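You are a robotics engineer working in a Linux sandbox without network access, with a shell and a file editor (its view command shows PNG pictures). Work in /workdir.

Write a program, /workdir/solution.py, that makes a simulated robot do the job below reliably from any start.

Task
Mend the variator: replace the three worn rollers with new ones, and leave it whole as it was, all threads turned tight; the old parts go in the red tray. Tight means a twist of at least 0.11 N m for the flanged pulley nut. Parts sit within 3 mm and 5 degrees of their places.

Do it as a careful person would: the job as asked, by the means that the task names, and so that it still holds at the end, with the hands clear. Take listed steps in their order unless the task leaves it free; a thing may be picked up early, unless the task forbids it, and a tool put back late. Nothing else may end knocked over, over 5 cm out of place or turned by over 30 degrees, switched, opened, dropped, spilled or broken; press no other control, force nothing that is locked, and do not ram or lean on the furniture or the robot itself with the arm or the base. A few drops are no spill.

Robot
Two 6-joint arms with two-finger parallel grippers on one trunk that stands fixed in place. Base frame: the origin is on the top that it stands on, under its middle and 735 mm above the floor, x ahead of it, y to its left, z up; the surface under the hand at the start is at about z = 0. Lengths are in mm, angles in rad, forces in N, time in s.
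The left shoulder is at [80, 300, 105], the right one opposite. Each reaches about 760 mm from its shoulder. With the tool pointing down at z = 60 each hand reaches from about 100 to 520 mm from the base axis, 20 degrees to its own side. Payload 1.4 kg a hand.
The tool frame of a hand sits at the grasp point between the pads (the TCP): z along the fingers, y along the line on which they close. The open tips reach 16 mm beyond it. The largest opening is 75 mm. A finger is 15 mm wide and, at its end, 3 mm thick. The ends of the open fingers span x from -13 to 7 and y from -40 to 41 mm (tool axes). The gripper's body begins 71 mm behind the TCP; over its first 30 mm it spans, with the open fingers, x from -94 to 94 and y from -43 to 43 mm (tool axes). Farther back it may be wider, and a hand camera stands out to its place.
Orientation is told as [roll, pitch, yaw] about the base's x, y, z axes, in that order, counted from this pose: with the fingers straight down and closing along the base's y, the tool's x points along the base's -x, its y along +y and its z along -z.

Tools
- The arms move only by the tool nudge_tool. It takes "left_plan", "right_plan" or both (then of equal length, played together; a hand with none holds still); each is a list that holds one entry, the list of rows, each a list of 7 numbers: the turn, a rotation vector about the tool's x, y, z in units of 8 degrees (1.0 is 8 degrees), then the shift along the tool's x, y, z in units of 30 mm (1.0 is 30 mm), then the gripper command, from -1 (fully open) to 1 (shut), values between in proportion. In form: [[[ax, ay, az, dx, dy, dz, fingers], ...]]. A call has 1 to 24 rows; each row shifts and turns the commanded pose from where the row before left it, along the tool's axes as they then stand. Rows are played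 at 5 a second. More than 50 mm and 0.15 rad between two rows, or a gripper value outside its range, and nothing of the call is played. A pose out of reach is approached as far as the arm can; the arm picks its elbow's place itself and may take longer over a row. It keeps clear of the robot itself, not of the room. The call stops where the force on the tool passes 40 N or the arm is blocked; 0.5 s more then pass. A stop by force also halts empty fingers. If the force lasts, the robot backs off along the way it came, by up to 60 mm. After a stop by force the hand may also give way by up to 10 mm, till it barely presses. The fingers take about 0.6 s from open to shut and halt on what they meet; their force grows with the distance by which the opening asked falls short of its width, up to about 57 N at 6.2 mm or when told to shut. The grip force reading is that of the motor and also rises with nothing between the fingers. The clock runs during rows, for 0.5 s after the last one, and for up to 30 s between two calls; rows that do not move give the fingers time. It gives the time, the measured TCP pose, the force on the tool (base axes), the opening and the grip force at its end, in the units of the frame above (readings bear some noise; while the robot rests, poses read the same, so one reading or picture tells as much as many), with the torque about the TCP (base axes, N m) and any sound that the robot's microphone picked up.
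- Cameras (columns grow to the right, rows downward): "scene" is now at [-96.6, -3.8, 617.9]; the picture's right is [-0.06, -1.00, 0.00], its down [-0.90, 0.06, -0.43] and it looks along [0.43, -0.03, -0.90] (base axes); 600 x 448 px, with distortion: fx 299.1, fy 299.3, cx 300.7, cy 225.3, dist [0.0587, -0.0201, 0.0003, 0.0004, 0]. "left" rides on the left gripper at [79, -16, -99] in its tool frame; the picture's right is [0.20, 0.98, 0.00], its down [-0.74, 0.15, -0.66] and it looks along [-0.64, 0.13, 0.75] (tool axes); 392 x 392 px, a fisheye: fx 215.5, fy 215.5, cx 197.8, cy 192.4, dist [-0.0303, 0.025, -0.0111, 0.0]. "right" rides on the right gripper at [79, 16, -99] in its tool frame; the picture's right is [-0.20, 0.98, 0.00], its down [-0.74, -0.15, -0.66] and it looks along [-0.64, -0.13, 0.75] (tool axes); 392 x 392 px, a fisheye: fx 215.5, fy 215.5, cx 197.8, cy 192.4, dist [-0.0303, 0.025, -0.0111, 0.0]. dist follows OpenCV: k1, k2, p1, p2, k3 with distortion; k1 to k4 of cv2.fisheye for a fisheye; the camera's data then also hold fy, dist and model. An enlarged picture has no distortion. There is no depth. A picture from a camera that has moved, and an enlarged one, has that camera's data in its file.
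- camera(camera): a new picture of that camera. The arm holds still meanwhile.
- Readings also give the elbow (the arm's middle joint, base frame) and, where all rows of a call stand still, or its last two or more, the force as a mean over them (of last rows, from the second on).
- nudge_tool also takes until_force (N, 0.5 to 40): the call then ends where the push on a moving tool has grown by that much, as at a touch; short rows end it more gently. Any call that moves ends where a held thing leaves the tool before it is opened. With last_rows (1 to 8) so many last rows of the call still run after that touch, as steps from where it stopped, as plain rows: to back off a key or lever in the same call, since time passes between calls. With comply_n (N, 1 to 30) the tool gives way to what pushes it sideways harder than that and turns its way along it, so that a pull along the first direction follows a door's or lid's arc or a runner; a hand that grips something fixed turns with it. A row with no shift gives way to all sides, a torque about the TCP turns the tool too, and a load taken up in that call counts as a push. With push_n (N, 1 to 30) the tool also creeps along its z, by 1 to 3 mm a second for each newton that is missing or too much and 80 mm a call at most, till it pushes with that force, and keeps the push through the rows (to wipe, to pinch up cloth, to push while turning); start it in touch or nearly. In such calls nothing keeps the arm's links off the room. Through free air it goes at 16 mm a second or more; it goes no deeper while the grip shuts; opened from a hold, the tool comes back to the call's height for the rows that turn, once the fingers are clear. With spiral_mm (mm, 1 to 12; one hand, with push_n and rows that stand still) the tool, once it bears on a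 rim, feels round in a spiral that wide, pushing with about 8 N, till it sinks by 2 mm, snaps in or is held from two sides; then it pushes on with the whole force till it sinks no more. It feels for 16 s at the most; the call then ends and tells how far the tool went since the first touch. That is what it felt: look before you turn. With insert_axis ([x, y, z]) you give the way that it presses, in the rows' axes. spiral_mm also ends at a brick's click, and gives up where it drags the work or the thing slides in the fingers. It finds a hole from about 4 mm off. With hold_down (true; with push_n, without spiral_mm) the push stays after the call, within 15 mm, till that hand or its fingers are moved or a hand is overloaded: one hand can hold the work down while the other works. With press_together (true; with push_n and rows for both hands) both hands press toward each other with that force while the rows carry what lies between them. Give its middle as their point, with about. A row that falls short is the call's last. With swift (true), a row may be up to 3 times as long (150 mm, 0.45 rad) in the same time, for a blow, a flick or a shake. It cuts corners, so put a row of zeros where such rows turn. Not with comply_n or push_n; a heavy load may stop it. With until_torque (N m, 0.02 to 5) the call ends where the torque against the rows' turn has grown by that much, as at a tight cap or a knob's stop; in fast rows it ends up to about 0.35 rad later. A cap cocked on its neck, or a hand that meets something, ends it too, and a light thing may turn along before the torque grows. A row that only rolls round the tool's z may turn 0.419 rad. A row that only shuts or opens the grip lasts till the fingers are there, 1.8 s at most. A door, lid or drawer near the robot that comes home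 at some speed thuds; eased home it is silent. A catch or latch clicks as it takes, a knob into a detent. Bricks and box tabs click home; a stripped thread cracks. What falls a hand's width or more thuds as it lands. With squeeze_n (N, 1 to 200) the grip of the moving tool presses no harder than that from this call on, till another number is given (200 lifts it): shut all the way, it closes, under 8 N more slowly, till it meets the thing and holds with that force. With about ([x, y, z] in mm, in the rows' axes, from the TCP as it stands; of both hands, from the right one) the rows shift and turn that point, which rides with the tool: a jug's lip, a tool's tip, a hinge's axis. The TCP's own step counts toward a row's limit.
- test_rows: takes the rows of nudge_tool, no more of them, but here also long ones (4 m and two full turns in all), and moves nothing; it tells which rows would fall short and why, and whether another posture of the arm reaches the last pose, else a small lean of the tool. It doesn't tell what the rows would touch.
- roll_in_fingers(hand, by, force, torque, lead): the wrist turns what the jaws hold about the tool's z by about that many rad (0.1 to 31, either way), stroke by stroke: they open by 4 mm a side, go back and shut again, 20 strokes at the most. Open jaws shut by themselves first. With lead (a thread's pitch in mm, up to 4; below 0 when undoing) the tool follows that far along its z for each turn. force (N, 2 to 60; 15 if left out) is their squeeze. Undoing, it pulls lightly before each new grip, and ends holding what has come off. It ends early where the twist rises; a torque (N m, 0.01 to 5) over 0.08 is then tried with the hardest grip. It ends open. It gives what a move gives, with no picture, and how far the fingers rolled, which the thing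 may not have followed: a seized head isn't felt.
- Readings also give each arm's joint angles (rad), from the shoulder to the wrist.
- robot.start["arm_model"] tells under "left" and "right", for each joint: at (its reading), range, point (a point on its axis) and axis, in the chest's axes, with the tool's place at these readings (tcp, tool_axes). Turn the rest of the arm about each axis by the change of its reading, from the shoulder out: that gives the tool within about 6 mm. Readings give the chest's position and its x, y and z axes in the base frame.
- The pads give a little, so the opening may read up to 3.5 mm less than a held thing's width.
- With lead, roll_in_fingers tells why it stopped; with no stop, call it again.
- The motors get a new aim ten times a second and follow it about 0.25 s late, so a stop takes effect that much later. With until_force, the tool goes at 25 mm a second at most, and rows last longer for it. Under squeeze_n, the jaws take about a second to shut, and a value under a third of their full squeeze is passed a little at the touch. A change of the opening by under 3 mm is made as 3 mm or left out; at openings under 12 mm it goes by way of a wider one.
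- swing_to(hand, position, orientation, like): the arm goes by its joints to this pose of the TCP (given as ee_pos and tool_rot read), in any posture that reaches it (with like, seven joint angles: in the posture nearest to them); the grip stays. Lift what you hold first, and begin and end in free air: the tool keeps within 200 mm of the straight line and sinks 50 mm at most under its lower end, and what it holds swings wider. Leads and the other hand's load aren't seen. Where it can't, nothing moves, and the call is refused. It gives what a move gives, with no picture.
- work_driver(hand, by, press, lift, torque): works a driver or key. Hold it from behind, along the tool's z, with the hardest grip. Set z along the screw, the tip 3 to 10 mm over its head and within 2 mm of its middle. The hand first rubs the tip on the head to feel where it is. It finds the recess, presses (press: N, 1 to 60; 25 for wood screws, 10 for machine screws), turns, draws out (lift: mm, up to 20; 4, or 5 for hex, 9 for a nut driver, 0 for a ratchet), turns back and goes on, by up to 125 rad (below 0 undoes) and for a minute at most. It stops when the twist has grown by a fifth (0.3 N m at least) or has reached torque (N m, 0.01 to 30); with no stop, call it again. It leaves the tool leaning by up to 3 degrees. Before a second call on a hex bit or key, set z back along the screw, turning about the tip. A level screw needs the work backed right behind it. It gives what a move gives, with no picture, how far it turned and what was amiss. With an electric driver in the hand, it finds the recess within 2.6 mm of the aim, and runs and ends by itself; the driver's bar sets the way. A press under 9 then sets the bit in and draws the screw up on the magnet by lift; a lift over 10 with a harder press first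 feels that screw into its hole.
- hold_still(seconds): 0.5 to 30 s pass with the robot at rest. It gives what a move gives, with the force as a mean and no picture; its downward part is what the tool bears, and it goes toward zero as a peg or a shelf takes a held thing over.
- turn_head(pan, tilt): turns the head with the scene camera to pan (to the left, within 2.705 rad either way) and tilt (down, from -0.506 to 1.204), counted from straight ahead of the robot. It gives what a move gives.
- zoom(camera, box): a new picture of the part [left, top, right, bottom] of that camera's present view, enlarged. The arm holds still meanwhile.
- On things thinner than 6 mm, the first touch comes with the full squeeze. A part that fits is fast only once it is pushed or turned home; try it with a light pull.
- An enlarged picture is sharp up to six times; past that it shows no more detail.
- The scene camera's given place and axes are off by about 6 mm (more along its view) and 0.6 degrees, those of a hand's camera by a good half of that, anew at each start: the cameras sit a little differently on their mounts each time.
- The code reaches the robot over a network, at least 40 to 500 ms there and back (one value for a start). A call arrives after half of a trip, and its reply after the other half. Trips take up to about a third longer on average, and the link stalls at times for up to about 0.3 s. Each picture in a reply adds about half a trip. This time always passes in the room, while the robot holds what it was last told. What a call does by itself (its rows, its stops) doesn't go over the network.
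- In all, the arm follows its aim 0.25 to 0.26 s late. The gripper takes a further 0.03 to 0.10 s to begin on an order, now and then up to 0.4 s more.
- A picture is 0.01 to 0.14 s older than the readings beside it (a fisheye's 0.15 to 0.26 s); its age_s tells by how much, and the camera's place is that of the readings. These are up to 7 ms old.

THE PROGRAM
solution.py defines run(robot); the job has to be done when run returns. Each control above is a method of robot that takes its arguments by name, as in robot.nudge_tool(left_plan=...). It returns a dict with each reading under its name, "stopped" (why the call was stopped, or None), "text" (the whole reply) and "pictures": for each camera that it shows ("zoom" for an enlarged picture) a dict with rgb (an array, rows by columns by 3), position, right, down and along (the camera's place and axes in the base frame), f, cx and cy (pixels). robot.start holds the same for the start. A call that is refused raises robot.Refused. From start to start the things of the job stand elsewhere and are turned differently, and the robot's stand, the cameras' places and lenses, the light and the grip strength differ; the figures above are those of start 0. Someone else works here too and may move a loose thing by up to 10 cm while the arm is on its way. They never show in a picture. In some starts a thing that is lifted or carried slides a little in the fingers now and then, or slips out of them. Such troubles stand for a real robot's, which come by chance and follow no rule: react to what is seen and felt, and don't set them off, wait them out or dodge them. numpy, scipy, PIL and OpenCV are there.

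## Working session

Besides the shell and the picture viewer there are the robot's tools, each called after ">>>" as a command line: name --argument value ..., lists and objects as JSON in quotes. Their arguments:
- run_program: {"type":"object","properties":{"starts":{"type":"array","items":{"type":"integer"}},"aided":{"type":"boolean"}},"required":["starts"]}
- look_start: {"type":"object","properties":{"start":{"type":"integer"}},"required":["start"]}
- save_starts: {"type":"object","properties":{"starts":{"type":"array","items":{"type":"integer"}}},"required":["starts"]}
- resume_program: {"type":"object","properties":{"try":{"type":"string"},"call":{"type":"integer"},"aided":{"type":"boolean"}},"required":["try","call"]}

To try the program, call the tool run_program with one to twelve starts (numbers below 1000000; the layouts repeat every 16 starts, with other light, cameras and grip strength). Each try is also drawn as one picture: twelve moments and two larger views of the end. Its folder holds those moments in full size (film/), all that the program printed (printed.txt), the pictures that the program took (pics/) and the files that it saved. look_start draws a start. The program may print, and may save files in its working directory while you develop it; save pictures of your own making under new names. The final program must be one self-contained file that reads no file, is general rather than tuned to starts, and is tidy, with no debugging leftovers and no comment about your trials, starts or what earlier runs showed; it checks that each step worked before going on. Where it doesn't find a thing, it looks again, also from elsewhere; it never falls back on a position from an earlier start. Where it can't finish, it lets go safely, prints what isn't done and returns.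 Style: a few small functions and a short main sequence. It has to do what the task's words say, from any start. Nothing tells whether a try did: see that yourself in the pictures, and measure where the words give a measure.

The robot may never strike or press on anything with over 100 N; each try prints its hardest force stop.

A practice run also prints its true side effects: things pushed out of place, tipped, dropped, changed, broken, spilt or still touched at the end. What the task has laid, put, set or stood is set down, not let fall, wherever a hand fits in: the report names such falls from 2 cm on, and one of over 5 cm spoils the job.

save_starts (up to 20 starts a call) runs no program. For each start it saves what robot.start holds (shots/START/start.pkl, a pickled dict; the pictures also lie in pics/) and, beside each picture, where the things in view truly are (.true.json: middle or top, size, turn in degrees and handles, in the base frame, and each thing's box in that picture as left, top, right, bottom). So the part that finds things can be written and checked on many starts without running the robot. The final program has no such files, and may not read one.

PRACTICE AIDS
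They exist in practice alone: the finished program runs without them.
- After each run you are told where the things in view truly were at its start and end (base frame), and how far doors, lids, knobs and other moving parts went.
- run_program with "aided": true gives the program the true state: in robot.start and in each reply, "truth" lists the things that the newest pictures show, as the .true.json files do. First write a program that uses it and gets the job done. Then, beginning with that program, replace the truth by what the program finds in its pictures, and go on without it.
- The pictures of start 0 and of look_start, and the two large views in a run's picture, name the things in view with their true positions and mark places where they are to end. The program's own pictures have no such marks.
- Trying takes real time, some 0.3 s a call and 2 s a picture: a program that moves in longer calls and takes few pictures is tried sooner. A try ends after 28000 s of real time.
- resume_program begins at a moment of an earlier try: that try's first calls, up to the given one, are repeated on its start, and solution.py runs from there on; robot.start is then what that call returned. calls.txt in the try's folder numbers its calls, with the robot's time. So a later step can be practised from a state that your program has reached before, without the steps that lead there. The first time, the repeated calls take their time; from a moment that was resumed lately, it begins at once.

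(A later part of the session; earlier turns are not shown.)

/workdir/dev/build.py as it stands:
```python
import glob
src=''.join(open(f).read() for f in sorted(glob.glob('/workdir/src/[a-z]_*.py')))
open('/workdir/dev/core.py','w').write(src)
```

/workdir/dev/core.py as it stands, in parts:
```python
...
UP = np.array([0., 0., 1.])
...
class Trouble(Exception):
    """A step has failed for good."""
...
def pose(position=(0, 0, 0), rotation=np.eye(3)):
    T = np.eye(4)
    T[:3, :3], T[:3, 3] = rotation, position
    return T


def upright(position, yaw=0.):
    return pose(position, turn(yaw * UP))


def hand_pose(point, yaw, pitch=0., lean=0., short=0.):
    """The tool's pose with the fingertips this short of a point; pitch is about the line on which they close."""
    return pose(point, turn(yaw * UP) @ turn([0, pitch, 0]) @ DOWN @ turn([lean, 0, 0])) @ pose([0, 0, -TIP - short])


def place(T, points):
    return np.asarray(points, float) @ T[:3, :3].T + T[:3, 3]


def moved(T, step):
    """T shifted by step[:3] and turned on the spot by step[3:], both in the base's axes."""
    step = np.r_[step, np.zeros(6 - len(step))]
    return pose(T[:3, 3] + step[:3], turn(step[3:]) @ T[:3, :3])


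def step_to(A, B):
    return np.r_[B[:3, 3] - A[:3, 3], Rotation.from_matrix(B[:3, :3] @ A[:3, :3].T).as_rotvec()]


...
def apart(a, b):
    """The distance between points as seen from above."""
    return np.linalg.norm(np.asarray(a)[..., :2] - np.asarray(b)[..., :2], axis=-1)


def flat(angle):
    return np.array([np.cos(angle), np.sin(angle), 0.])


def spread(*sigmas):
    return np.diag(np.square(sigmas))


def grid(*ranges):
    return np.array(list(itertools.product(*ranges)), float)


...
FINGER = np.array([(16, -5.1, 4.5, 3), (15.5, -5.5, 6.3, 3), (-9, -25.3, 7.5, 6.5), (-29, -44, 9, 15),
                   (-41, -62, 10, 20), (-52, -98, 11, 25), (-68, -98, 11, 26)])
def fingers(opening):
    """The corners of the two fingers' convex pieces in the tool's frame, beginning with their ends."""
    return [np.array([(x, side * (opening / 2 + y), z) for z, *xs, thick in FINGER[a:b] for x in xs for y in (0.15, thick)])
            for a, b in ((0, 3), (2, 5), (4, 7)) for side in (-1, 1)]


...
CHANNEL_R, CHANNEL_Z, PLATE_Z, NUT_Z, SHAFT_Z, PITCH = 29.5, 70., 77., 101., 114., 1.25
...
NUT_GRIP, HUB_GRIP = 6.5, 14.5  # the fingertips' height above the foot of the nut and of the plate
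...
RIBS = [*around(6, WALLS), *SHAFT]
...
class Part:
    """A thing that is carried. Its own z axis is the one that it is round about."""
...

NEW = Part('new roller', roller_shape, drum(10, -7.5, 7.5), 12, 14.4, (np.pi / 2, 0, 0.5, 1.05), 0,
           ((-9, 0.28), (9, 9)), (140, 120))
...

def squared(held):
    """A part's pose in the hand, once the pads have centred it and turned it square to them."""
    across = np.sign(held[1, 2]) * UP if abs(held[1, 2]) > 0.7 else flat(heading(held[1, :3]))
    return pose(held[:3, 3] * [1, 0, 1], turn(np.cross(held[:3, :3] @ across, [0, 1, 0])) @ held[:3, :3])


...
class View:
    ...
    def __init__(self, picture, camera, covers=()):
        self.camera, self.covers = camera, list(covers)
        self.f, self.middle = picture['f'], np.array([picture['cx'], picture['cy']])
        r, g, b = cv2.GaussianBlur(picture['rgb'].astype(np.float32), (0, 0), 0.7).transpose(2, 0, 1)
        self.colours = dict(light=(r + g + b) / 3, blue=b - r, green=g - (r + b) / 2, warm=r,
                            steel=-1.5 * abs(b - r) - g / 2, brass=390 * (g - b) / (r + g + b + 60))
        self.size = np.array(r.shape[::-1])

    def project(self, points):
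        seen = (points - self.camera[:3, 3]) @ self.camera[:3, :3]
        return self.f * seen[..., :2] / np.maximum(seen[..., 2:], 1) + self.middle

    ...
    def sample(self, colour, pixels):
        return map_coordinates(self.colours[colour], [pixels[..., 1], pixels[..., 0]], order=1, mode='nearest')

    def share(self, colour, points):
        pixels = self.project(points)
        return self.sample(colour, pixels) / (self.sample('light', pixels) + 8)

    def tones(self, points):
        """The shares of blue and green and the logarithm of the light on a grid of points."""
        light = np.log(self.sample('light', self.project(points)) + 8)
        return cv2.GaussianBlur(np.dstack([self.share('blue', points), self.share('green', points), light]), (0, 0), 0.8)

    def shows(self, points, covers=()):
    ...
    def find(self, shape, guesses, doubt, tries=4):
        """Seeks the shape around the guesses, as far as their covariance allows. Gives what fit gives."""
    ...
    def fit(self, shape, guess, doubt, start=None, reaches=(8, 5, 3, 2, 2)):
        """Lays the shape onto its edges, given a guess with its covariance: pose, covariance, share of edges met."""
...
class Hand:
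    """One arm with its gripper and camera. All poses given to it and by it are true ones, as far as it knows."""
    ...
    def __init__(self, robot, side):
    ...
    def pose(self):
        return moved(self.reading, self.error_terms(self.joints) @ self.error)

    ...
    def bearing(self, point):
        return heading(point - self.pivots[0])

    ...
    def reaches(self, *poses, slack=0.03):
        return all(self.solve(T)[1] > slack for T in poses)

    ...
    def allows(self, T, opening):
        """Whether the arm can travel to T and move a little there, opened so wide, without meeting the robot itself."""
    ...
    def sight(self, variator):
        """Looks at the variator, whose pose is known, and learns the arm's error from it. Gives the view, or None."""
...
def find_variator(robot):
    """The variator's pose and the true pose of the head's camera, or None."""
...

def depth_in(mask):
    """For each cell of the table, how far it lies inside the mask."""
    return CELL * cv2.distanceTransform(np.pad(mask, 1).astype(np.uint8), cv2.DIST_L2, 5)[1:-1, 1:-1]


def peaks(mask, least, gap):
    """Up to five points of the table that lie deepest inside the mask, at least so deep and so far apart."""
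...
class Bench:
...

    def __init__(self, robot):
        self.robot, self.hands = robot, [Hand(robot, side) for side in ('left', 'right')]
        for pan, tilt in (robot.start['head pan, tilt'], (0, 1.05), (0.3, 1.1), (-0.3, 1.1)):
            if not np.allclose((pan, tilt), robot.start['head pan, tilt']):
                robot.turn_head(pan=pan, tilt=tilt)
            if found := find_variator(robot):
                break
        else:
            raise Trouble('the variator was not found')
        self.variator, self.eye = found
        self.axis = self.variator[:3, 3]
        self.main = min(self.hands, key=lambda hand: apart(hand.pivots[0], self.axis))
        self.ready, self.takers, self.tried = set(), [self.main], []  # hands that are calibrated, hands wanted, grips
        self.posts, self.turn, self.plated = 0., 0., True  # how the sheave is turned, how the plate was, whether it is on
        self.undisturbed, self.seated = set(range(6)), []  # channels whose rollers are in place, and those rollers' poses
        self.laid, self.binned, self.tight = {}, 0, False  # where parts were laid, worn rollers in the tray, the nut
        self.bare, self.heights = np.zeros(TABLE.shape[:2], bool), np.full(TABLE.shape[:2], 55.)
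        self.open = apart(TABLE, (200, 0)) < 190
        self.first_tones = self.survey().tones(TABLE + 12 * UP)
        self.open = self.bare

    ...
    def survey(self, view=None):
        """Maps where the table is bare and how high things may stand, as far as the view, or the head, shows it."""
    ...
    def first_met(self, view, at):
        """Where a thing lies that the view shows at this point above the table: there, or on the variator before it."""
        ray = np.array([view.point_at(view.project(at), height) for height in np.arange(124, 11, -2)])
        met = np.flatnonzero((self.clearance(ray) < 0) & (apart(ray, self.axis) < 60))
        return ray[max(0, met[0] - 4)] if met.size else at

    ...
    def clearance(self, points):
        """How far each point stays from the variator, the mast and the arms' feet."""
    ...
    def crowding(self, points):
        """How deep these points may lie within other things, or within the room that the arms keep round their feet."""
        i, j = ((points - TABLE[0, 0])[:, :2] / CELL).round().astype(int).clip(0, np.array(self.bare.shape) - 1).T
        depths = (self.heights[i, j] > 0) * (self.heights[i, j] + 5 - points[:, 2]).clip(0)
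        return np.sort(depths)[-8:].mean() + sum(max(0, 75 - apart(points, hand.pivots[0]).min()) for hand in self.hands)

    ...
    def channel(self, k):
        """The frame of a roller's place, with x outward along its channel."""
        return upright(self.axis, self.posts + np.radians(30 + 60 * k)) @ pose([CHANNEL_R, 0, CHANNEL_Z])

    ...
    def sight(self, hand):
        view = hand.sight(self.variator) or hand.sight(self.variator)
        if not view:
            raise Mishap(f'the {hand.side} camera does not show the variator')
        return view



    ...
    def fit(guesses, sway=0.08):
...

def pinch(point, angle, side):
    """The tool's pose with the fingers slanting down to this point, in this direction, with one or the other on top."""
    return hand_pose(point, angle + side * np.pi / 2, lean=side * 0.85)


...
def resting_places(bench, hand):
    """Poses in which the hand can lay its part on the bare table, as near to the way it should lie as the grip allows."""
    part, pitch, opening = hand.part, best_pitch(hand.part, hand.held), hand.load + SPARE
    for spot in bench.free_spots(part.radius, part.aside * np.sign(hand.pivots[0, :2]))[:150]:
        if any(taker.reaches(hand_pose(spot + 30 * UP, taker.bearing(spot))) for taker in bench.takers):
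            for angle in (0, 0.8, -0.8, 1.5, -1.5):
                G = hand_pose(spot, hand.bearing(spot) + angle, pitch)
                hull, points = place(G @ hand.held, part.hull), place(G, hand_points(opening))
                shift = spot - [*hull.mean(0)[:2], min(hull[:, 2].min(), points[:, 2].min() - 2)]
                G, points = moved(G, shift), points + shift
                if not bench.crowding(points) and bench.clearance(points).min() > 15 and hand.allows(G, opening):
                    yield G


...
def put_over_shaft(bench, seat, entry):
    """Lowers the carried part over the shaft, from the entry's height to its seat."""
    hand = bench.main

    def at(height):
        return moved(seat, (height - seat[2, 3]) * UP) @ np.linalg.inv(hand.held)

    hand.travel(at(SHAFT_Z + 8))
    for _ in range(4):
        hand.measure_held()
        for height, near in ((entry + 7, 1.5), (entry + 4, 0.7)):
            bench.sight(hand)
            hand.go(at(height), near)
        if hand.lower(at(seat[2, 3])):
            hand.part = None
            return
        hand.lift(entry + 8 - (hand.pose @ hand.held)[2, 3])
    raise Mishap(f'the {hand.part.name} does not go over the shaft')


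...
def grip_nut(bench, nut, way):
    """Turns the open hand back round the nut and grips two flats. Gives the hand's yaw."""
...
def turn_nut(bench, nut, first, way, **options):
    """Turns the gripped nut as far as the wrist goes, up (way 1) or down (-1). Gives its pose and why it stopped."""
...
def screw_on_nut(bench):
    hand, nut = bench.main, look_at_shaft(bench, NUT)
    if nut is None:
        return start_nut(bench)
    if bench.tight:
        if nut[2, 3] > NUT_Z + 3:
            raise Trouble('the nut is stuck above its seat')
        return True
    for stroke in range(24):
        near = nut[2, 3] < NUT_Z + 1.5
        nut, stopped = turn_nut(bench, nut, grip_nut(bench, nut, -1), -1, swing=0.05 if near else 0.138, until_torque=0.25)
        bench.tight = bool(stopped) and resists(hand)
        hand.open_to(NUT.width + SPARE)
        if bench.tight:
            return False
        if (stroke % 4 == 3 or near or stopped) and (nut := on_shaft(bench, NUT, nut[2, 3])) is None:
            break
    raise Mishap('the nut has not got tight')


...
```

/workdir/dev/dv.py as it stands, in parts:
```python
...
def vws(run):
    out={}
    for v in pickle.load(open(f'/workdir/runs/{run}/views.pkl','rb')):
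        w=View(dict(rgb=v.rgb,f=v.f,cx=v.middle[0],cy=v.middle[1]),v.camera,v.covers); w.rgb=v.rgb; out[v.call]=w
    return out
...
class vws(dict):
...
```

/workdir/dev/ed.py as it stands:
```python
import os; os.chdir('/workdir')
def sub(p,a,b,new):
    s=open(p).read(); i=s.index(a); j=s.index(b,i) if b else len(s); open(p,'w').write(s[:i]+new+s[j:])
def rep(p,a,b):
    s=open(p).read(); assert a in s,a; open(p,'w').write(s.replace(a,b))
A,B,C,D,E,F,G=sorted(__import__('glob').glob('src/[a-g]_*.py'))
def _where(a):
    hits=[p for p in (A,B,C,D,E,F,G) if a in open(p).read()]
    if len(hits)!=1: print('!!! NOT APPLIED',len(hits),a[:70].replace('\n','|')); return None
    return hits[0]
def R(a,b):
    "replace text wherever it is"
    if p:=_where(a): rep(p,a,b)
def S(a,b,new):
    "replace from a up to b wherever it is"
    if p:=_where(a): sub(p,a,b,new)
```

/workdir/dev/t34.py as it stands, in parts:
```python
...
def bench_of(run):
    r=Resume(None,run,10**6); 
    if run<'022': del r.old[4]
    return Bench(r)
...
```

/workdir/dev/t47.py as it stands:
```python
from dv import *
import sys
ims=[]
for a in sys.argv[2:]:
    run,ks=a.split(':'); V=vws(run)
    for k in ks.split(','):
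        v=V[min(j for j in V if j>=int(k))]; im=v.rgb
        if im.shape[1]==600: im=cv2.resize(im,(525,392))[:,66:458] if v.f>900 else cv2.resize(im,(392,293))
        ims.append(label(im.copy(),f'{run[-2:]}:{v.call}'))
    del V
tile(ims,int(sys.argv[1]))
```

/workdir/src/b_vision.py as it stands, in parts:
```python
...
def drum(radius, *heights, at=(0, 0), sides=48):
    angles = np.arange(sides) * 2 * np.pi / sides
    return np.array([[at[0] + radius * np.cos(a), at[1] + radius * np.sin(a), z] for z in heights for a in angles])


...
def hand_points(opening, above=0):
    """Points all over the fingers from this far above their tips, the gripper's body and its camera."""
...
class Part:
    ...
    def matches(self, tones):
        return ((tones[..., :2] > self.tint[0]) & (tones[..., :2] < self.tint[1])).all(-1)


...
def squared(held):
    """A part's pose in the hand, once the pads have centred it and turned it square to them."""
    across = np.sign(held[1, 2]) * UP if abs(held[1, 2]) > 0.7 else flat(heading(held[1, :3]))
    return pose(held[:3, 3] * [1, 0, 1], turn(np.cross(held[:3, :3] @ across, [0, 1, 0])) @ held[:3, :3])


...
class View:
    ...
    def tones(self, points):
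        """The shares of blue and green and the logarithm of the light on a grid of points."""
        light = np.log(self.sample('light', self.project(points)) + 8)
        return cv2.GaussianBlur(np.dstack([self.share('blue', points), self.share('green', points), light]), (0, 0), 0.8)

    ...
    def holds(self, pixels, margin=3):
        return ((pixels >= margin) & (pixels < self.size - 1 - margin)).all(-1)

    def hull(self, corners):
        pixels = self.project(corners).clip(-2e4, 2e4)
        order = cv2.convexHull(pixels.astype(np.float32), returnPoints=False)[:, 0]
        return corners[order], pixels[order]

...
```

```bash
cd /workdir; cat > /tmp/e7.py <<'EOF'
import sys; sys.path.insert(0,'/workdir/dev')
from ed import *
R('''        fits = [fit for fit in fits if part.matches(view.tones(place(fit[2], [drum(28, 7)])) - bench.wood).mean() > 0.5]
    _, met, T = max(fits, key=lambda fit: fit[0], default=(0, 0, None))
''','''    inside = [drum(0.66 * part.radius, part.hull[:, 2].mean())]
    fits = [fit for fit in fits if part.matches(view.tones(place(fit[2], inside)) - bench.wood).mean() > 0.43]
    _, met, T = max(fits, key=lambda fit: fit[0], default=(0, 0, None))
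''')
EOF
python3 /tmp/e7.py; python3 dev/build.py; grep -v "^      #\|sight #" runs/034_start52/dbg.txt | awk '/DROP new/{n++} n>=2' | grep -v "^> [^tps]\|    go \|inspect =" | awk '/allows False/{f++; next} {if(f) print "    (" f " not allowed)"; f=0; print}' | cut -c1-150 | head -50; cd dev; rm -f ../pics/a.png; python3 t47.py 3 034_start52:436,439,453,456
```

```text
DROP new roller [294.   6. 138.]
!!! put_in_new_rollers Mishap('the new roller slipped out of the left hand') 
> put_in_new_rollers #434
  = {'new': [0, 2, 4], 'worn': [], 'none': [1, 3, 5]} posts -60.0 wood [-0.43 -0.02  4.63]
> seek new roller #435
    spots new roller #436 [[290, -3, 76], [124, 36, 12], [340, -158, 12]]
    spots new roller #439 [[303, -1, 76], [290, 0, 76], [291, -15, 76]]
    identify new roller #439 at [290.  -0.  76.] -> [291.7  -6.5  75.3] z [ 0.47 -0.55  0.69]
  seek = [291.72  -6.49  75.26] z [ 0.47 -0.55  0.69] yaw 42.3
> pick new roller #439
    (1 not allowed)
    allows True r [292.  -7.  77.] [16.  0. 40.] open 23.4
    spot new roller #443 met 0.81 at [291.6  -6.3  74.2] z [ 0.29 -0.54  0.79] yaw 29.9 shift [ -0.2   0.2  -1.1  -7.1  -4.5 -12.6]
    spot new roller #445 met 0.69 at [291.7  -6.7  74.1] z [ 0.28 -0.55  0.79] yaw 30.0 shift [ 0.1 -0.4 -0.1  0.4 -0.6  0.1]
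   !! take the right fingers shut to 0.0 mm, not 14.4
!!! put_in_new_rollers Mishap('the right fingers shut to 0.0 mm, not 14.4') 
> put_in_new_rollers #451
  = {'new': [0, 2, 4], 'worn': [], 'none': [1, 3, 5]} posts -64.0 wood [-0.43 -0.02  4.63]
> seek new roller #452
    spots new roller #453 [[292, -3, 76], [124, 36, 12], [340, -158, 12]]
    spots new roller #456 [[296, -7, 76], [286, 1, 76], [289, -17, 76]]
    identify new roller #456 at [296.  -7.  76.] -> [291.9  -6.6  73.8] z [ 0.29 -0.6   0.75]
  seek = [291.92  -6.57  73.81] z [ 0.29 -0.6   0.75] yaw 21.2
> pick new roller #456
!!! put_in_new_rollers Mishap('the new roller is out of reach') 
> put_in_new_rollers #458
  = {'new': [0, 2, 4], 'worn': [], 'none': [1, 3, 5]} posts -64.0 wood [-0.43 -0.02  4.63]
> seek new roller #459
    spots new roller #460 [[292, -3, 76], [124, 36, 12], [340, -158, 12]]
    spots new roller #463 [[295, -7, 76]]
    identify new roller #463 at [295.  -7.  76.] -> [291.7  -6.8  74.4] z [ 0.28 -0.61  0.74]
  seek = [291.74  -6.79  74.37] z [ 0.28 -0.61  0.74] yaw 27.3
> pick new roller #463
!!! put_in_new_rollers Mishap('the new roller is out of reach') 
> put_in_new_rollers #465
  = {'new': [0, 2, 4], 'worn': [], 'none': [1, 3, 5]} posts -64.0 wood [-0.43 -0.02  4.63]
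> seek new roller #466
    spots new roller #467 [[292, -3, 76], [124, 36, 12], [340, -158, 12]]
    spots new roller #470 [[296, -6, 76], [285, 1, 76]]
    identify new roller #470 at [296.  -6.  76.] -> [292.1  -6.1  73.8] z [ 0.27 -0.61  0.74]
  seek = [292.07  -6.14  73.83] z [ 0.27 -0.61  0.74] yaw 11.5
> pick new roller #470
!!! put_in_new_rollers Mishap('the new roller is out of reach') 
> put_in_new_rollers #472
  = {'new': [0, 2, 4], 'worn': [], 'none': [1, 3, 5]} posts -64.0 wood [-0.43 -0.02  4.63]
> seek new roller #473
    spots new roller #474 [[292, -3, 76], [124, 36, 12], [340, -158, 12]]
    spots new roller #477 [[296, -6, 76], [290, -18, 76]]
    identify new roller #477 at [296.  -6.  76.] -> [292.1  -6.3  73.7] z [ 0.27 -0.6   0.75]
  seek = [292.15  -6.29  73.69] z [ 0.27 -0.6   0.75] yaw 26.7
```

View /workdir/pics/a.png

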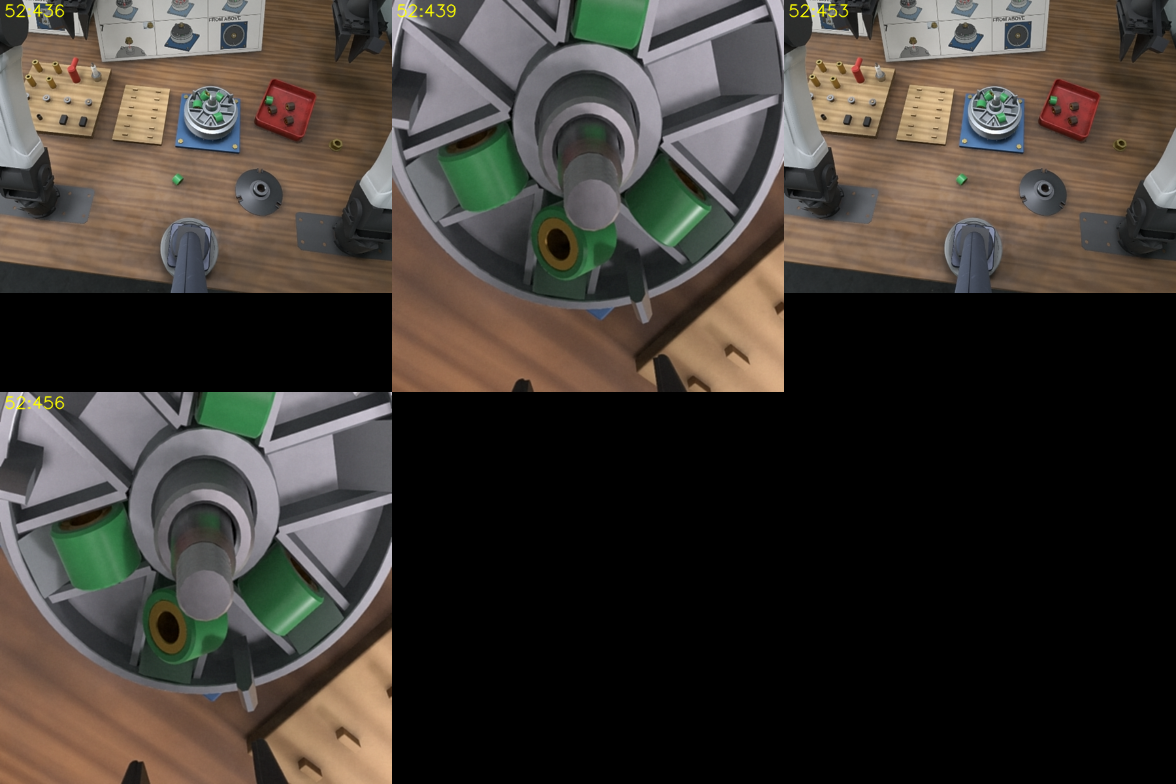

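```bash
cd /workdir/dev; cat > t57.py <<'EOF'
from t34 import *
b=bench_of('034_start52'); b.posts=np.radians(-64); b.plated=False; b.tried=[]; b.takers=b.hands; b.seated=[b.channel(k)@LYING for k in (0,2,4)]; b.survey(vws('034_start52')[453])
z=np.array([.29,-.6,.75]); z/=np.linalg.norm(z); x=np.cross([0,0,1],z); x/=np.linalg.norm(x); T=pose([291.9,-6.6,73.8],np.c_[x,np.cross(z,x),z]); part=NEW
print(b.axis); out=[]
for point, short, yaw, width, extra in holds(b, part, T):
    for pitch, lean in np.radians(grid((0, 6, -6, 12, -12, 20, -20, 27, -27, -38), (0, 8, -8, 16, -16))):
        for opening, rise in ((width + 9, 0), (width + 9, 3),(width+9,5)):
            G = hand_pose(point, yaw, pitch, lean, short + rise)
            whole, upper = place(G, np.vstack([hand_points(opening), hand_points(width)])), place(G, hand_points(opening, 22))
            loose=np.linalg.inv(G)@T; sq=np.linalg.norm(step_to(loose,squared(loose))[3:])
            out.append((b.clearance(whole).min(),b.clearance(upper).min(),*np.degrees([yaw,pitch,lean,sq]),rise,any(h.reaches(G) for h in b.hands) if b.clearance(whole).min()>-1 else 0))
out=np.array(out); out=out[out[:,-1]>0]; print(out[np.argsort(-np.minimum(out[:,0]/2,out[:,1]/9))][:10].round(1))
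EOF
python3 t57.py 2>&1 | tail -12
```

```text
[268.99 -20.64   0.  ]
[[  2.4   9.1  55.8   0.  -16.   19.9   5.    1. ]
 [  2.    9.2  -4.2  12.   -8.   26.3   5.    1. ]
 [  2.    8.4  -4.2  12.  -16.   19.    5.    1. ]
 [  1.7   8.4  -4.2   6.   -8.   26.4   5.    1. ]
 [  1.7  10.4  -4.2  20.   -8.   26.1   5.    1. ]
 [  1.6   8.   -4.2  12.   -8.   26.3   3.    1. ]
 [  1.5   9.5  -4.2  20.   -8.   26.1   3.    1. ]
 [  1.5   6.7  25.8  -6.  -16.   24.8   5.    1. ]
 [  1.8   6.7  -4.2   0.   -8.   26.7   5.    1. ]
 [  2.5   6.6  -4.2   6.  -16.   19.4   5.    1. ]]
```

```bash
cd /workdir; cat > /tmp/e8.py <<'EOF'
import sys; sys.path.insert(0,'/workdir/dev')
from ed import *
R('''    for _, hand, G, width, opening in sorted(ways, key=lambda way: way[0]):
        whole, upper = place(G, np.vstack([hand_points(opening), hand_points(width)])), place(G, hand_points(opening, 22))
        if all(min(bench.clearance(at).min(), at[:, 2].min() - floor + 1) > room for at, room in ((upper, 9), (whole, 2))):
''','''    for rooms, (_, hand, G, width, opening) in itertools.product(((9, 2), (5, 1)), sorted(ways, key=lambda way: way[0])):
        upper, whole = place(G, hand_points(opening, 22)), place(G, np.vstack([hand_points(opening), hand_points(width)]))
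        if all(min(bench.clearance(at).min(), at[:, 2].min() - floor + 1) > room for at, room in zip((upper, whole), rooms)):
''')
EOF
python3 /tmp/e8.py; python3 dev/build.py; awk '{ if (match($0,/#[0-9]+/)) n=substr($0,RSTART+1,RLENGTH-1)+0; if(n>=413 && n<=432) print }' runs/034_start49/dbg.txt | cut -c1-175 | head -50
```

```text
    spot worn roller #413 met 0.71 at [140.7 -39.1  41.4] z [-0.   -0.04  1.  ] yaw -3.0 shift [ 0.2 -0.4 -0.2  0.1 -0.  -0.1]
    held [-3.83  0.27 16.97] z [-0.64 -0.02 -0.76]
    allows False l [146. 146.  15.] [   0.   28. -148.] open 33.0
    allows False l [346. -10.  15.] [  0.  28. -47.] open 33.0
    allows False l [346. -22.  15.] [ -0.  28. -48.] open 33.0
    allows True l [346. -26.  15.] [ 0. 28. 38.] open 33.0
> look_down #415
      #416 t783 l tip[357.9 -34.5 141.3] rpy[-12.3  25.6  31.6] F[-1.  1.  1.] Tz0.01 w18.8  23  
    spot worn roller #418 met 0.72 at [360.4 -32.9 138.8] z [0.69 0.6  0.4 ] yaw 107.8 shift [-0.  -0.   0.1  0.1  0.2  0.4]
    held [-3.77  0.27 16.92] z [-0.64 -0.01 -0.76]
    allows False l [146. 146.  15.] [   0.   28. -148.] open 33.0
    allows False l [346.  14.  15.] [  0.  28. -45.] open 33.0
    allows False l [346.   2.  15.] [ -0.  28. -46.] open 33.0
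    allows True l [346.  -2.  15.] [ 0. 28. 40.] open 33.0
      #421 t786 l tip[349.  -10.8 135.5] rpy[-7.8 27.2 35.6] F[-3. -0. -3.] Tz-0.04 w18.8  8  
!!! take_out_worn_rollers Mishap('the left hand did not get where it should') 
> free_hands #421
> set_aside #421
    spot worn roller #422 met 0.75 at [351.3  -8.9 132.9] z [0.7  0.61 0.38] yaw 112.0 shift [-0.   0.  -0.1  0.   0.1  0. ]
    held [-3.8   0.28 16.96] z [-0.64 -0.01 -0.76]
    allows False l [146. 146.  15.] [   0.   28. -148.] open 33.0
    allows False l [346.  14.  15.] [  0.  28. -45.] open 33.0
    allows False l [346.   2.  15.] [ -0.  28. -46.] open 33.0
    allows False l [346.  -2.  15.] [ 0. 28. 40.] open 33.0
    allows False l [346.  26.  15.] [  0.  28. -44.] open 33.0
    allows False l [346. -10.  15.] [  0.  28. -47.] open 33.0
    allows False l [345. -12.  15.] [ 0. 28. -1.] open 33.0
    allows False l [372.  27.  15.] [ -0.  28. -87.] open 33.0
    allows False l [346. -22.  15.] [ -0.  28. -48.] open 33.0
    allows True l [346. -26.  15.] [ 0. 28. 38.] open 33.0
> look_down #425
      #426 t789 l tip[346.3 -27.1 150.5] rpy[-11.   26.1  33.3] F[-4.  2. -2.] Tz0.02 w18.8  6  
    spot worn roller #428 met 0.73 at [348.8 -25.3 147.9] z [0.69 0.61 0.39] yaw 109.6 shift [ 0.   0.  -0.   0.1  0.  -0. ]
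    held [-3.83  0.29 16.99] z [-0.64 -0.01 -0.76]
    allows False l [146. 146.  15.] [   0.   28. -148.] open 33.0
    allows False l [346. -26.  15.] [ 0. 28. 38.] open 33.0
    allows False l [346. -34.  15.] [  0.  28. -49.] open 33.0
    allows False l [345. -12.  15.] [ 0. 28. -1.] open 33.0
    allows False l [346. -46.  15.] [ -0.  28. -50.] open 33.0
    allows False l [333. -12.  15.] [ 0. 28. -3.] open 33.0
    allows False l [334. -14.  15.] [-0. 28. 37.] open 33.0
    allows False l [358. -46.  15.] [ -0.  28. -49.] open 33.0
    allows False l [334. -34.  15.] [  0.  28. -51.] open 33.0
    allows False l [333. -36.  15.] [-0. 28. -5.] open 33.0
    allows False l [334. -22.  15.] [ -0.  28. -50.] open 33.0
    allows False l [333. -24.  15.] [ 0. 28. -4.] open 33.0
    allows False l [334.  -2.  15.] [-0. 28. 39.] open 33.0
    allows False l [358. -58.  15.] [ -0.  28. -50.] open 33.0
    allows False l [370. -58.  15.] [ -0.  28. -49.] open 33.0
    allows False l [370. -70.  15.] [  0.  28. -50.] open 33.0
```

```bash
cd /workdir; python3 -m pyflakes dev/core.py 2>&1 | head; python3 - <<'EOF'
import re,ast,collections
s=open('dev/core.py').read(); t=ast.parse(s)
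names=collections.Counter(re.findall(r'[A-Za-z_]\w*',s))
print('once:',[n.name for n in ast.walk(t) if isinstance(n,(ast.FunctionDef,ast.ClassDef)) and names[n.name]<2], [x.id for n in ast.walk(t) if isinstance(n,ast.Assign) for x in ast.walk(n) if isinstance(x,ast.Name) and isinstance(x.ctx,ast.Store) and names[x.id]<2])
print('long:',[(i+1,len(l)) for i,l in enumerate(s.split('\n')) if len(l)>120])
print('big:',[(n.name,n.end_lineno-n.lineno+1) for n in ast.walk(t) if isinstance(n,ast.FunctionDef) and n.end_lineno-n.lineno>20])
print(len(s.split('\n')), sum(isinstance(n,ast.FunctionDef) for n in ast.walk(t)))
print([ (i+1) for i,l in enumerate(s.split('\n')) if l.startswith('# -----')], [m.start() for m in re.finditer(r'\n{4,}',s)])
EOF
cat dev/build.py
```

```text
python3.13: No module named pyflakes
once: [] []
long: [(124, 124), (132, 129), (211, 123), (263, 121), (468, 122), (756, 122), (757, 122), (802, 123), (820, 127), (824, 130), (830, 121), (963, 122), (1007, 121), (1008, 122), (1009, 125), (1067, 122), (1086, 121), (1088, 131), (1210, 122), (1325, 125), (1449, 123)]
big: [('identify', 23), ('pick', 24), ('take_out_worn_rollers', 22)]
1496 155
[30, 107, 228, 387, 680, 876, 1145, 1285, 1459] [45067]
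import glob
src=''.join(open(f).read() for f in sorted(glob.glob('/workdir/src/[a-z]_*.py')))
open('/workdir/dev/core.py','w').write(src)
```

```bash
cd /workdir; python3 dev/build.py; head -3 solution.py; awk 'length>120 {print NR": "$0}' dev/core.py
```

```text
import sys; sys.path.insert(0,'/workdir/dev')
import dv, core, numpy as np
def run(robot,resume=None):
124:     return [np.array([(x, side * (opening / 2 + y), z) for z, *xs, thick in FINGER[a:b] for x in xs for y in (0.15, thick)])
132:     points = [grid(np.linspace(low, high, int(high - low) // 5 + 2), side * (opening / 2 + np.array([0, thick / 2, thick])), [z])
211: NUT = Part('nut', nut_shape, np.vstack([drum(13.6, 0, 2), drum(11, 14)]), 14, 18.3, (0, 0.45, 1.85, 2.7, np.pi), np.pi / 3,
263:         return cv2.GaussianBlur(np.dstack([self.share('blue', points), self.share('green', points), light]), (0, 0), 0.8)
468:                 slack = min(*(joints - self.limits[:, 0]), *(self.limits[:, 1] - joints), (elbow[1] - self.ELBOW_Y) / 260)
756:         self.posts, self.turn, self.plated = 0., 0., True  # how the sheave is turned, how the plate was, whether it is on
757:         self.undisturbed, self.seated = set(range(6)), []  # channels whose rollers are in place, and those rollers' poses
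802:         spots = [self.first_met(view, at + 12 * UP) for at in peaks(mask, max(3.9, 0.35 * part.radius), 1.4 * part.radius)]
820:         solids += [(self.axis + out * flat(self.posts + k * 2 * np.pi / 3), 1.8, 89) for k in range(3) for out in (41, 44, 47)]
824:         return np.min([base, rim, *(np.maximum(apart(points, at) - radius, points[:, 2] - top) for at, radius, top in solids)], 0)
830:         return np.sort(depths)[-8:].mean() + sum(max(0, 75 - apart(points, hand.pivots[0]).min()) for hand in self.hands)
963:         return [(place(T, HUB_GRIP * UP), 0, yaw, part.width, cost) for yaw, cost in yaws + [(yaw, 0.7) for yaw in along]]
1007:     for rooms, (_, hand, G, width, opening) in itertools.product(((9, 2), (5, 1)), sorted(ways, key=lambda way: way[0])):
1008:         upper, whole = place(G, hand_points(opening, 22)), place(G, np.vstack([hand_points(opening), hand_points(width)]))
1009:         if all(min(bench.clearance(at).min(), at[:, 2].min() - floor + 1) > room for at, room in zip((upper, whole), rooms)):
1067:     """Poses in which the hand can lay its part on the bare table, as near to the way it should lie as the grip allows."""
1086:             steep, low = (pinch(spot + ahead * flat(angle) + up * UP, angle, side) for ahead, up in ((2, 72), (-40, 45)))
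1088:             if not bench.crowding(points) and bench.clearance(points).min() > 15 and all(hand.allows(G, 30) for G in (steep, low)):
1210:         T, _, met = bench.sight(hand).find(RIBS, [upright(bench.axis, bench.posts)], spread(*[0.2] * 3, 1e-3, 1e-3, 0.08))
1325:     ways = [hand_pose(bench.axis + (plate[2, 3] + HUB_GRIP) * UP, hand.bearing(bench.axis) + angle) for angle in (-1.4, 1.4)]
1449:         nut, stopped = turn_nut(bench, nut, grip_nut(bench, nut, -1), -1, swing=0.05 if near else 0.138, until_torque=0.25)
```

```bash
cd /workdir; cp dev/core.py /tmp/core_before.py; cat > /tmp/e9.py <<'EOF'
import sys; sys.path.insert(0,'/workdir/dev')
from ed import *
R('''    return [np.array([(x, side * (opening / 2 + y), z) for z, *xs, thick in FINGER[a:b] for x in xs for y in (0.15, thick)])
            for a, b in ((0, 3), (2, 5), (4, 7)) for side in (-1, 1)]
''','''    pieces = [np.array([(x, opening / 2 + y, z) for z, *xs, thick in FINGER[a:b] for x in xs for y in (0.15, thick)])
              for a, b in ((0, 3), (2, 5), (4, 7))]
    return [piece * [1, side, 1] for piece in pieces for side in (-1, 1)]
''')
R('''    points = [grid(np.linspace(low, high, int(high - low) // 5 + 2), side * (opening / 2 + np.array([0, thick / 2, thick])), [z])
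              for z, low, high, thick in cuts for side in (-1, 1)]
    body = grid(np.linspace(-94, 15, 12), np.linspace(-43, 43, 9), (-68, -100))
    return np.vstack([*points, body, grid(np.linspace(64, 100, 6), np.linspace(-32, 32, 9), (-86, -118))])
''','''    finger = np.vstack([grid(np.linspace(low, high, int(high - low) // 5 + 2), np.linspace(0, thick, 3), [z])
                        for z, low, high, thick in cuts]) + [0, opening / 2, 0]
    body = grid(np.linspace(-94, 15, 12), np.linspace(-43, 43, 9), (-68, -100))
    camera = grid(np.linspace(64, 100, 6), np.linspace(-32, 32, 9), (-86, -118))
    return np.vstack([finger, finger * [1, -1, 1], body, camera])
''')
S("NEW = Part('new roller'","def squared(held)",'''NEW = Part('new roller', roller_shape, drum(10, -7.5, 7.5), radius=12, width=14.4,
           tilts=(np.pi / 2, 0, 0.5, 1.05), period=0, tint=((-9, 0.28), (9, 9)), aside=(140, 120))
WORN = Part('worn roller', worn_shape, NEW.hull, radius=12, width=14.4,
            tilts=NEW.tilts, period=0, tint=((-0.4, -0.12), (0.4, 0.2)), aside=(140, 120))
NUT = Part('nut', nut_shape, np.vstack([drum(13.6, 0, 2), drum(11, 14)]), radius=14, width=18.3,
           tilts=(0, 0.45, 1.85, 2.7, np.pi), period=np.pi / 3, tint=((-9, 0.09), (-0.03, 0.42)), aside=(240, 300))
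PLATE = Part('ramp plate', plate_shape, np.vstack([drum(47.6, 0, 6), drum(14, 24)]), radius=48, width=27.6,
             tilts=(0, 0.25, 0.6, 1.0), period=2 * np.pi / 3, tint=((0.38, -0.03), (0.8, 0.1)), aside=(120, 135))


''')
R('''        light = np.log(self.sample('light', self.project(points)) + 8)
        return cv2.GaussianBlur(np.dstack([self.share('blue', points), self.share('green', points), light]), (0, 0), 0.8)
''','''        blue, green = self.share('blue', points), self.share('green', points)
        light = np.log(self.sample('light', self.project(points)) + 8)
        return cv2.GaussianBlur(np.dstack([blue, green, light]), (0, 0), 0.8)
''')
R('''                slack = min(*(joints - self.limits[:, 0]), *(self.limits[:, 1] - joints), (elbow[1] - self.ELBOW_Y) / 260)
                return joints, max(slack, -0.9)
''','''                slacks = [*(joints - self.limits[:, 0]), *(self.limits[:, 1] - joints), (elbow[1] - self.ELBOW_Y) / 260]
                return joints, max(min(slacks), -0.9)
''')
R('''        self.ready, self.takers, self.tried = set(), [self.main], []  # hands that are calibrated, hands wanted, grips
        self.posts, self.turn, self.plated = 0., 0., True  # how the sheave is turned, how the plate was, whether it is on
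        self.undisturbed, self.seated = set(range(6)), []  # channels whose rollers are in place, and those rollers' poses
        self.laid, self.binned, self.tight = {}, 0, False  # where parts were laid, worn rollers in the tray, the nut
''','''        self.ready, self.takers = set(), [self.main]  # the hands that know their errors, and those fit for the step
        self.posts, self.turn = 0., 0.  # how the sheave's posts are turned, and how the plate was
        self.undisturbed, self.seated = set(range(6)), []  # channels whose rollers are in place, and those rollers
        self.laid, self.tried = {}, []  # where parts were laid down, and the grips that were tried on them
        self.plated, self.binned, self.tight = True, 0, False  # plate on, worn rollers in the tray, nut tight
''')
R('''        spots = [self.first_met(view, at + 12 * UP) for at in peaks(mask, max(3.9, 0.35 * part.radius), 1.4 * part.radius)]
        return sorted(spots, key=lambda at: -at[2])
''','''        spots = peaks(mask, max(3.9, 0.35 * part.radius), 1.4 * part.radius)
        return sorted((self.first_met(view, at + 12 * UP) for at in spots), key=lambda at: -at[2])
''')
R('''        solids += [(self.axis + out * flat(self.posts + k * 2 * np.pi / 3), 1.8, 89) for k in range(3) for out in (41, 44, 47)]
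''','''        solids += [(self.axis + out * flat(self.posts + k * PLATE.period), 1.8, 89)
                   for k in range(3) for out in (41, 44, 47)]
''')
R('''        return np.min([base, rim, *(np.maximum(apart(points, at) - radius, points[:, 2] - top) for at, radius, top in solids)], 0)
''','''        gaps = [np.maximum(apart(points, at) - radius, points[:, 2] - top) for at, radius, top in solids]
        return np.min([base, rim, *gaps], 0)
''')
R('''        return np.sort(depths)[-8:].mean() + sum(max(0, 75 - apart(points, hand.pivots[0]).min()) for hand in self.hands)
''','''        feet = [max(0, 75 - apart(points, hand.pivots[0]).min()) for hand in self.hands]
        return np.sort(depths)[-8:].mean() + sum(feet)

    def roomy(self, points):
        return not self.crowding(points) and self.clearance(points).min() > 15
''')
R('''        return [(place(T, HUB_GRIP * UP), 0, yaw, part.width, cost) for yaw, cost in yaws + [(yaw, 0.7) for yaw in along]]
''','''        yaws += [(yaw, 0.7) for yaw in along]
        return [(place(T, HUB_GRIP * UP), 0, yaw, part.width, cost) for yaw, cost in yaws]
''')
S("    for rooms, (_, hand, G, width, opening) in itertools.product(","def pinch(",'''
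    def room(points):
        return min(bench.clearance(points).min(), points[:, 2].min() - floor + 1)

    ways.sort(key=lambda way: way[0])
    for (for_hand, for_tips), (_, hand, G, width, opening) in itertools.product(((9, 2), (5, 1)), ways):
        whole = np.vstack([hand_points(opening), hand_points(width)])
        if room(place(G, hand_points(opening, 22))) > for_hand and room(place(G, whole)) > for_tips:
            yield hand, G, width, opening


''')
R('"""Poses in which the hand can lay its part on the bare table, as near to the way it should lie as the grip allows."""','"""Poses in which the hand can lay its part on the bare table, as nearly the right way up as the grip allows."""')
R("if not bench.crowding(points) and bench.clearance(points).min() > 15 and hand.allows(G, opening):","if bench.roomy(points) and hand.allows(G, opening):")
R('''            steep, low = (pinch(spot + ahead * flat(angle) + up * UP, angle, side) for ahead, up in ((2, 72), (-40, 45)))
''','''            steep = pinch(spot + 2 * flat(angle) + 72 * UP, angle, side)
            low = moved(steep, -42 * flat(angle) - 27 * UP)
''')
R("if not bench.crowding(points) and bench.clearance(points).min() > 15 and all(hand.allows(G, 30) for G in (steep, low)):","if bench.roomy(points) and hand.allows(steep, 30) and hand.allows(low, 30):")
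R('''        T, _, met = bench.sight(hand).find(RIBS, [upright(bench.axis, bench.posts)], spread(*[0.2] * 3, 1e-3, 1e-3, 0.08))
''','''        view = bench.sight(hand)
        T, _, met = view.find(RIBS, [upright(bench.axis, bench.posts)], spread(0.2, 0.2, 0.2, 1e-3, 1e-3, 0.08))
''')
R('''    hand = bench.main
    ways = [hand_pose(bench.axis + (plate[2, 3] + HUB_GRIP) * UP, hand.bearing(bench.axis) + angle) for angle in (-1.4, 1.4)]
''','''    hand, hub = bench.main, bench.axis + (plate[2, 3] + HUB_GRIP) * UP
    ways = [hand_pose(hub, hand.bearing(hub) + angle) for angle in (-1.4, 1.4)]
''')
R('''        near = nut[2, 3] < NUT_Z + 1.5
        nut, stopped = turn_nut(bench, nut, grip_nut(bench, nut, -1), -1, swing=0.05 if near else 0.138, until_torque=0.25)
''','''        near, first = nut[2, 3] < NUT_Z + 1.5, grip_nut(bench, nut, -1)
        nut, stopped = turn_nut(bench, nut, first, -1, swing=0.05 if near else 0.138, until_torque=0.25)
''')
R('''    def __init__(self, robot):
        self.robot, self.hands = robot, [Hand(robot, side) for side in ('left', 'right')]
        for pan, tilt in (robot.start['head pan, tilt'], (0, 1.05), (0.3, 1.1), (-0.3, 1.1)):
            if not np.allclose((pan, tilt), robot.start['head pan, tilt']):
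                robot.turn_head(pan=pan, tilt=tilt)
            if found := find_variator(robot):
                break
        else:
            raise Trouble('the variator was not found')
        self.variator, self.eye = found
''','''    def __init__(self, robot):
        self.robot, self.hands = robot, [Hand(robot, side) for side in ('left', 'right')]
        self.variator, self.eye = look_round(robot)
''')
R('''def depth_in(mask):''','''def look_round(robot):
    """What find_variator gives, with the head turned elsewhere if need be."""
    if seen := find_variator(robot):
        return seen
    for pan, tilt in ((0, 1.05), (0.3, 1.1), (-0.3, 1.1)):
        robot.turn_head(pan=pan, tilt=tilt)
        if seen := find_variator(robot):
            return seen
    raise Trouble('the variator was not found')


def depth_in(mask):''')
EOF
python3 /tmp/e9.py; python3 dev/build.py; awk 'length>120 {print NR": "$0}' dev/core.py; python3 - <<'EOF'
import re,sys,importlib.util,numpy as np
s=open('/workdir/dev/core.py').read()
for m in re.finditer(r'\n{4,}',s): print('blank run at line',s[:m.start()].count('\n')+1)
for m in re.finditer(r'[^\n]\n{1,2}# -----',s): print('few blanks before section at',s[:m.start()].count('\n')+1)
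def load(p,n):
    sp=importlib.util.spec_from_file_location(n,p); m=importlib.util.module_from_spec(sp); sys.modules[n]=m; sp.loader.exec_module(m); return m
a,b=load('/tmp/core_before.py','a'),load('/workdir/dev/core.py','b')
srt=lambda P:P[np.lexsort(P.round(6).T)]
print(all(np.allclose(x,y) for x,y in zip(a.fingers(30),b.fingers(30))), np.allclose(srt(a.hand_points(30,6)),srt(b.hand_points(30,6))))
for n in('NEW','WORN','NUT','PLATE'):
    print(n,all(np.allclose(np.array(getattr(getattr(a,n),f),float),np.array(getattr(getattr(b,n),f),float)) for f in('hull','radius','width','tilts','period','tint','aside')),end=' ')
EOF
```

```text
blank run at line 887
True True
NEW True WORN True NUT True PLATE True 
```

```bash
cd /workdir && tail -n 5 src/d_scene.py | cat -A | cut -c1-120 && echo ---- && head -n 5 src/e_carry.py | cat -A | cut -c1-120 && cat dev/build.py
```

```text
        if not view:$
            raise Mishap(f'the {hand.side} camera does not show the variator')$
        return view$
$
$
----
$
# ---------------------------------------------------------------- loose parts$
$
def lying(view, part, at, tilt):$
    """The part's poses with this tilt, in all directions, that put it where the view shows this point."""$
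import glob
src=''.join(open(f).read() for f in sorted(glob.glob('/workdir/src/[a-z]_*.py')))
open('/workdir/dev/core.py','w').write(src)
```

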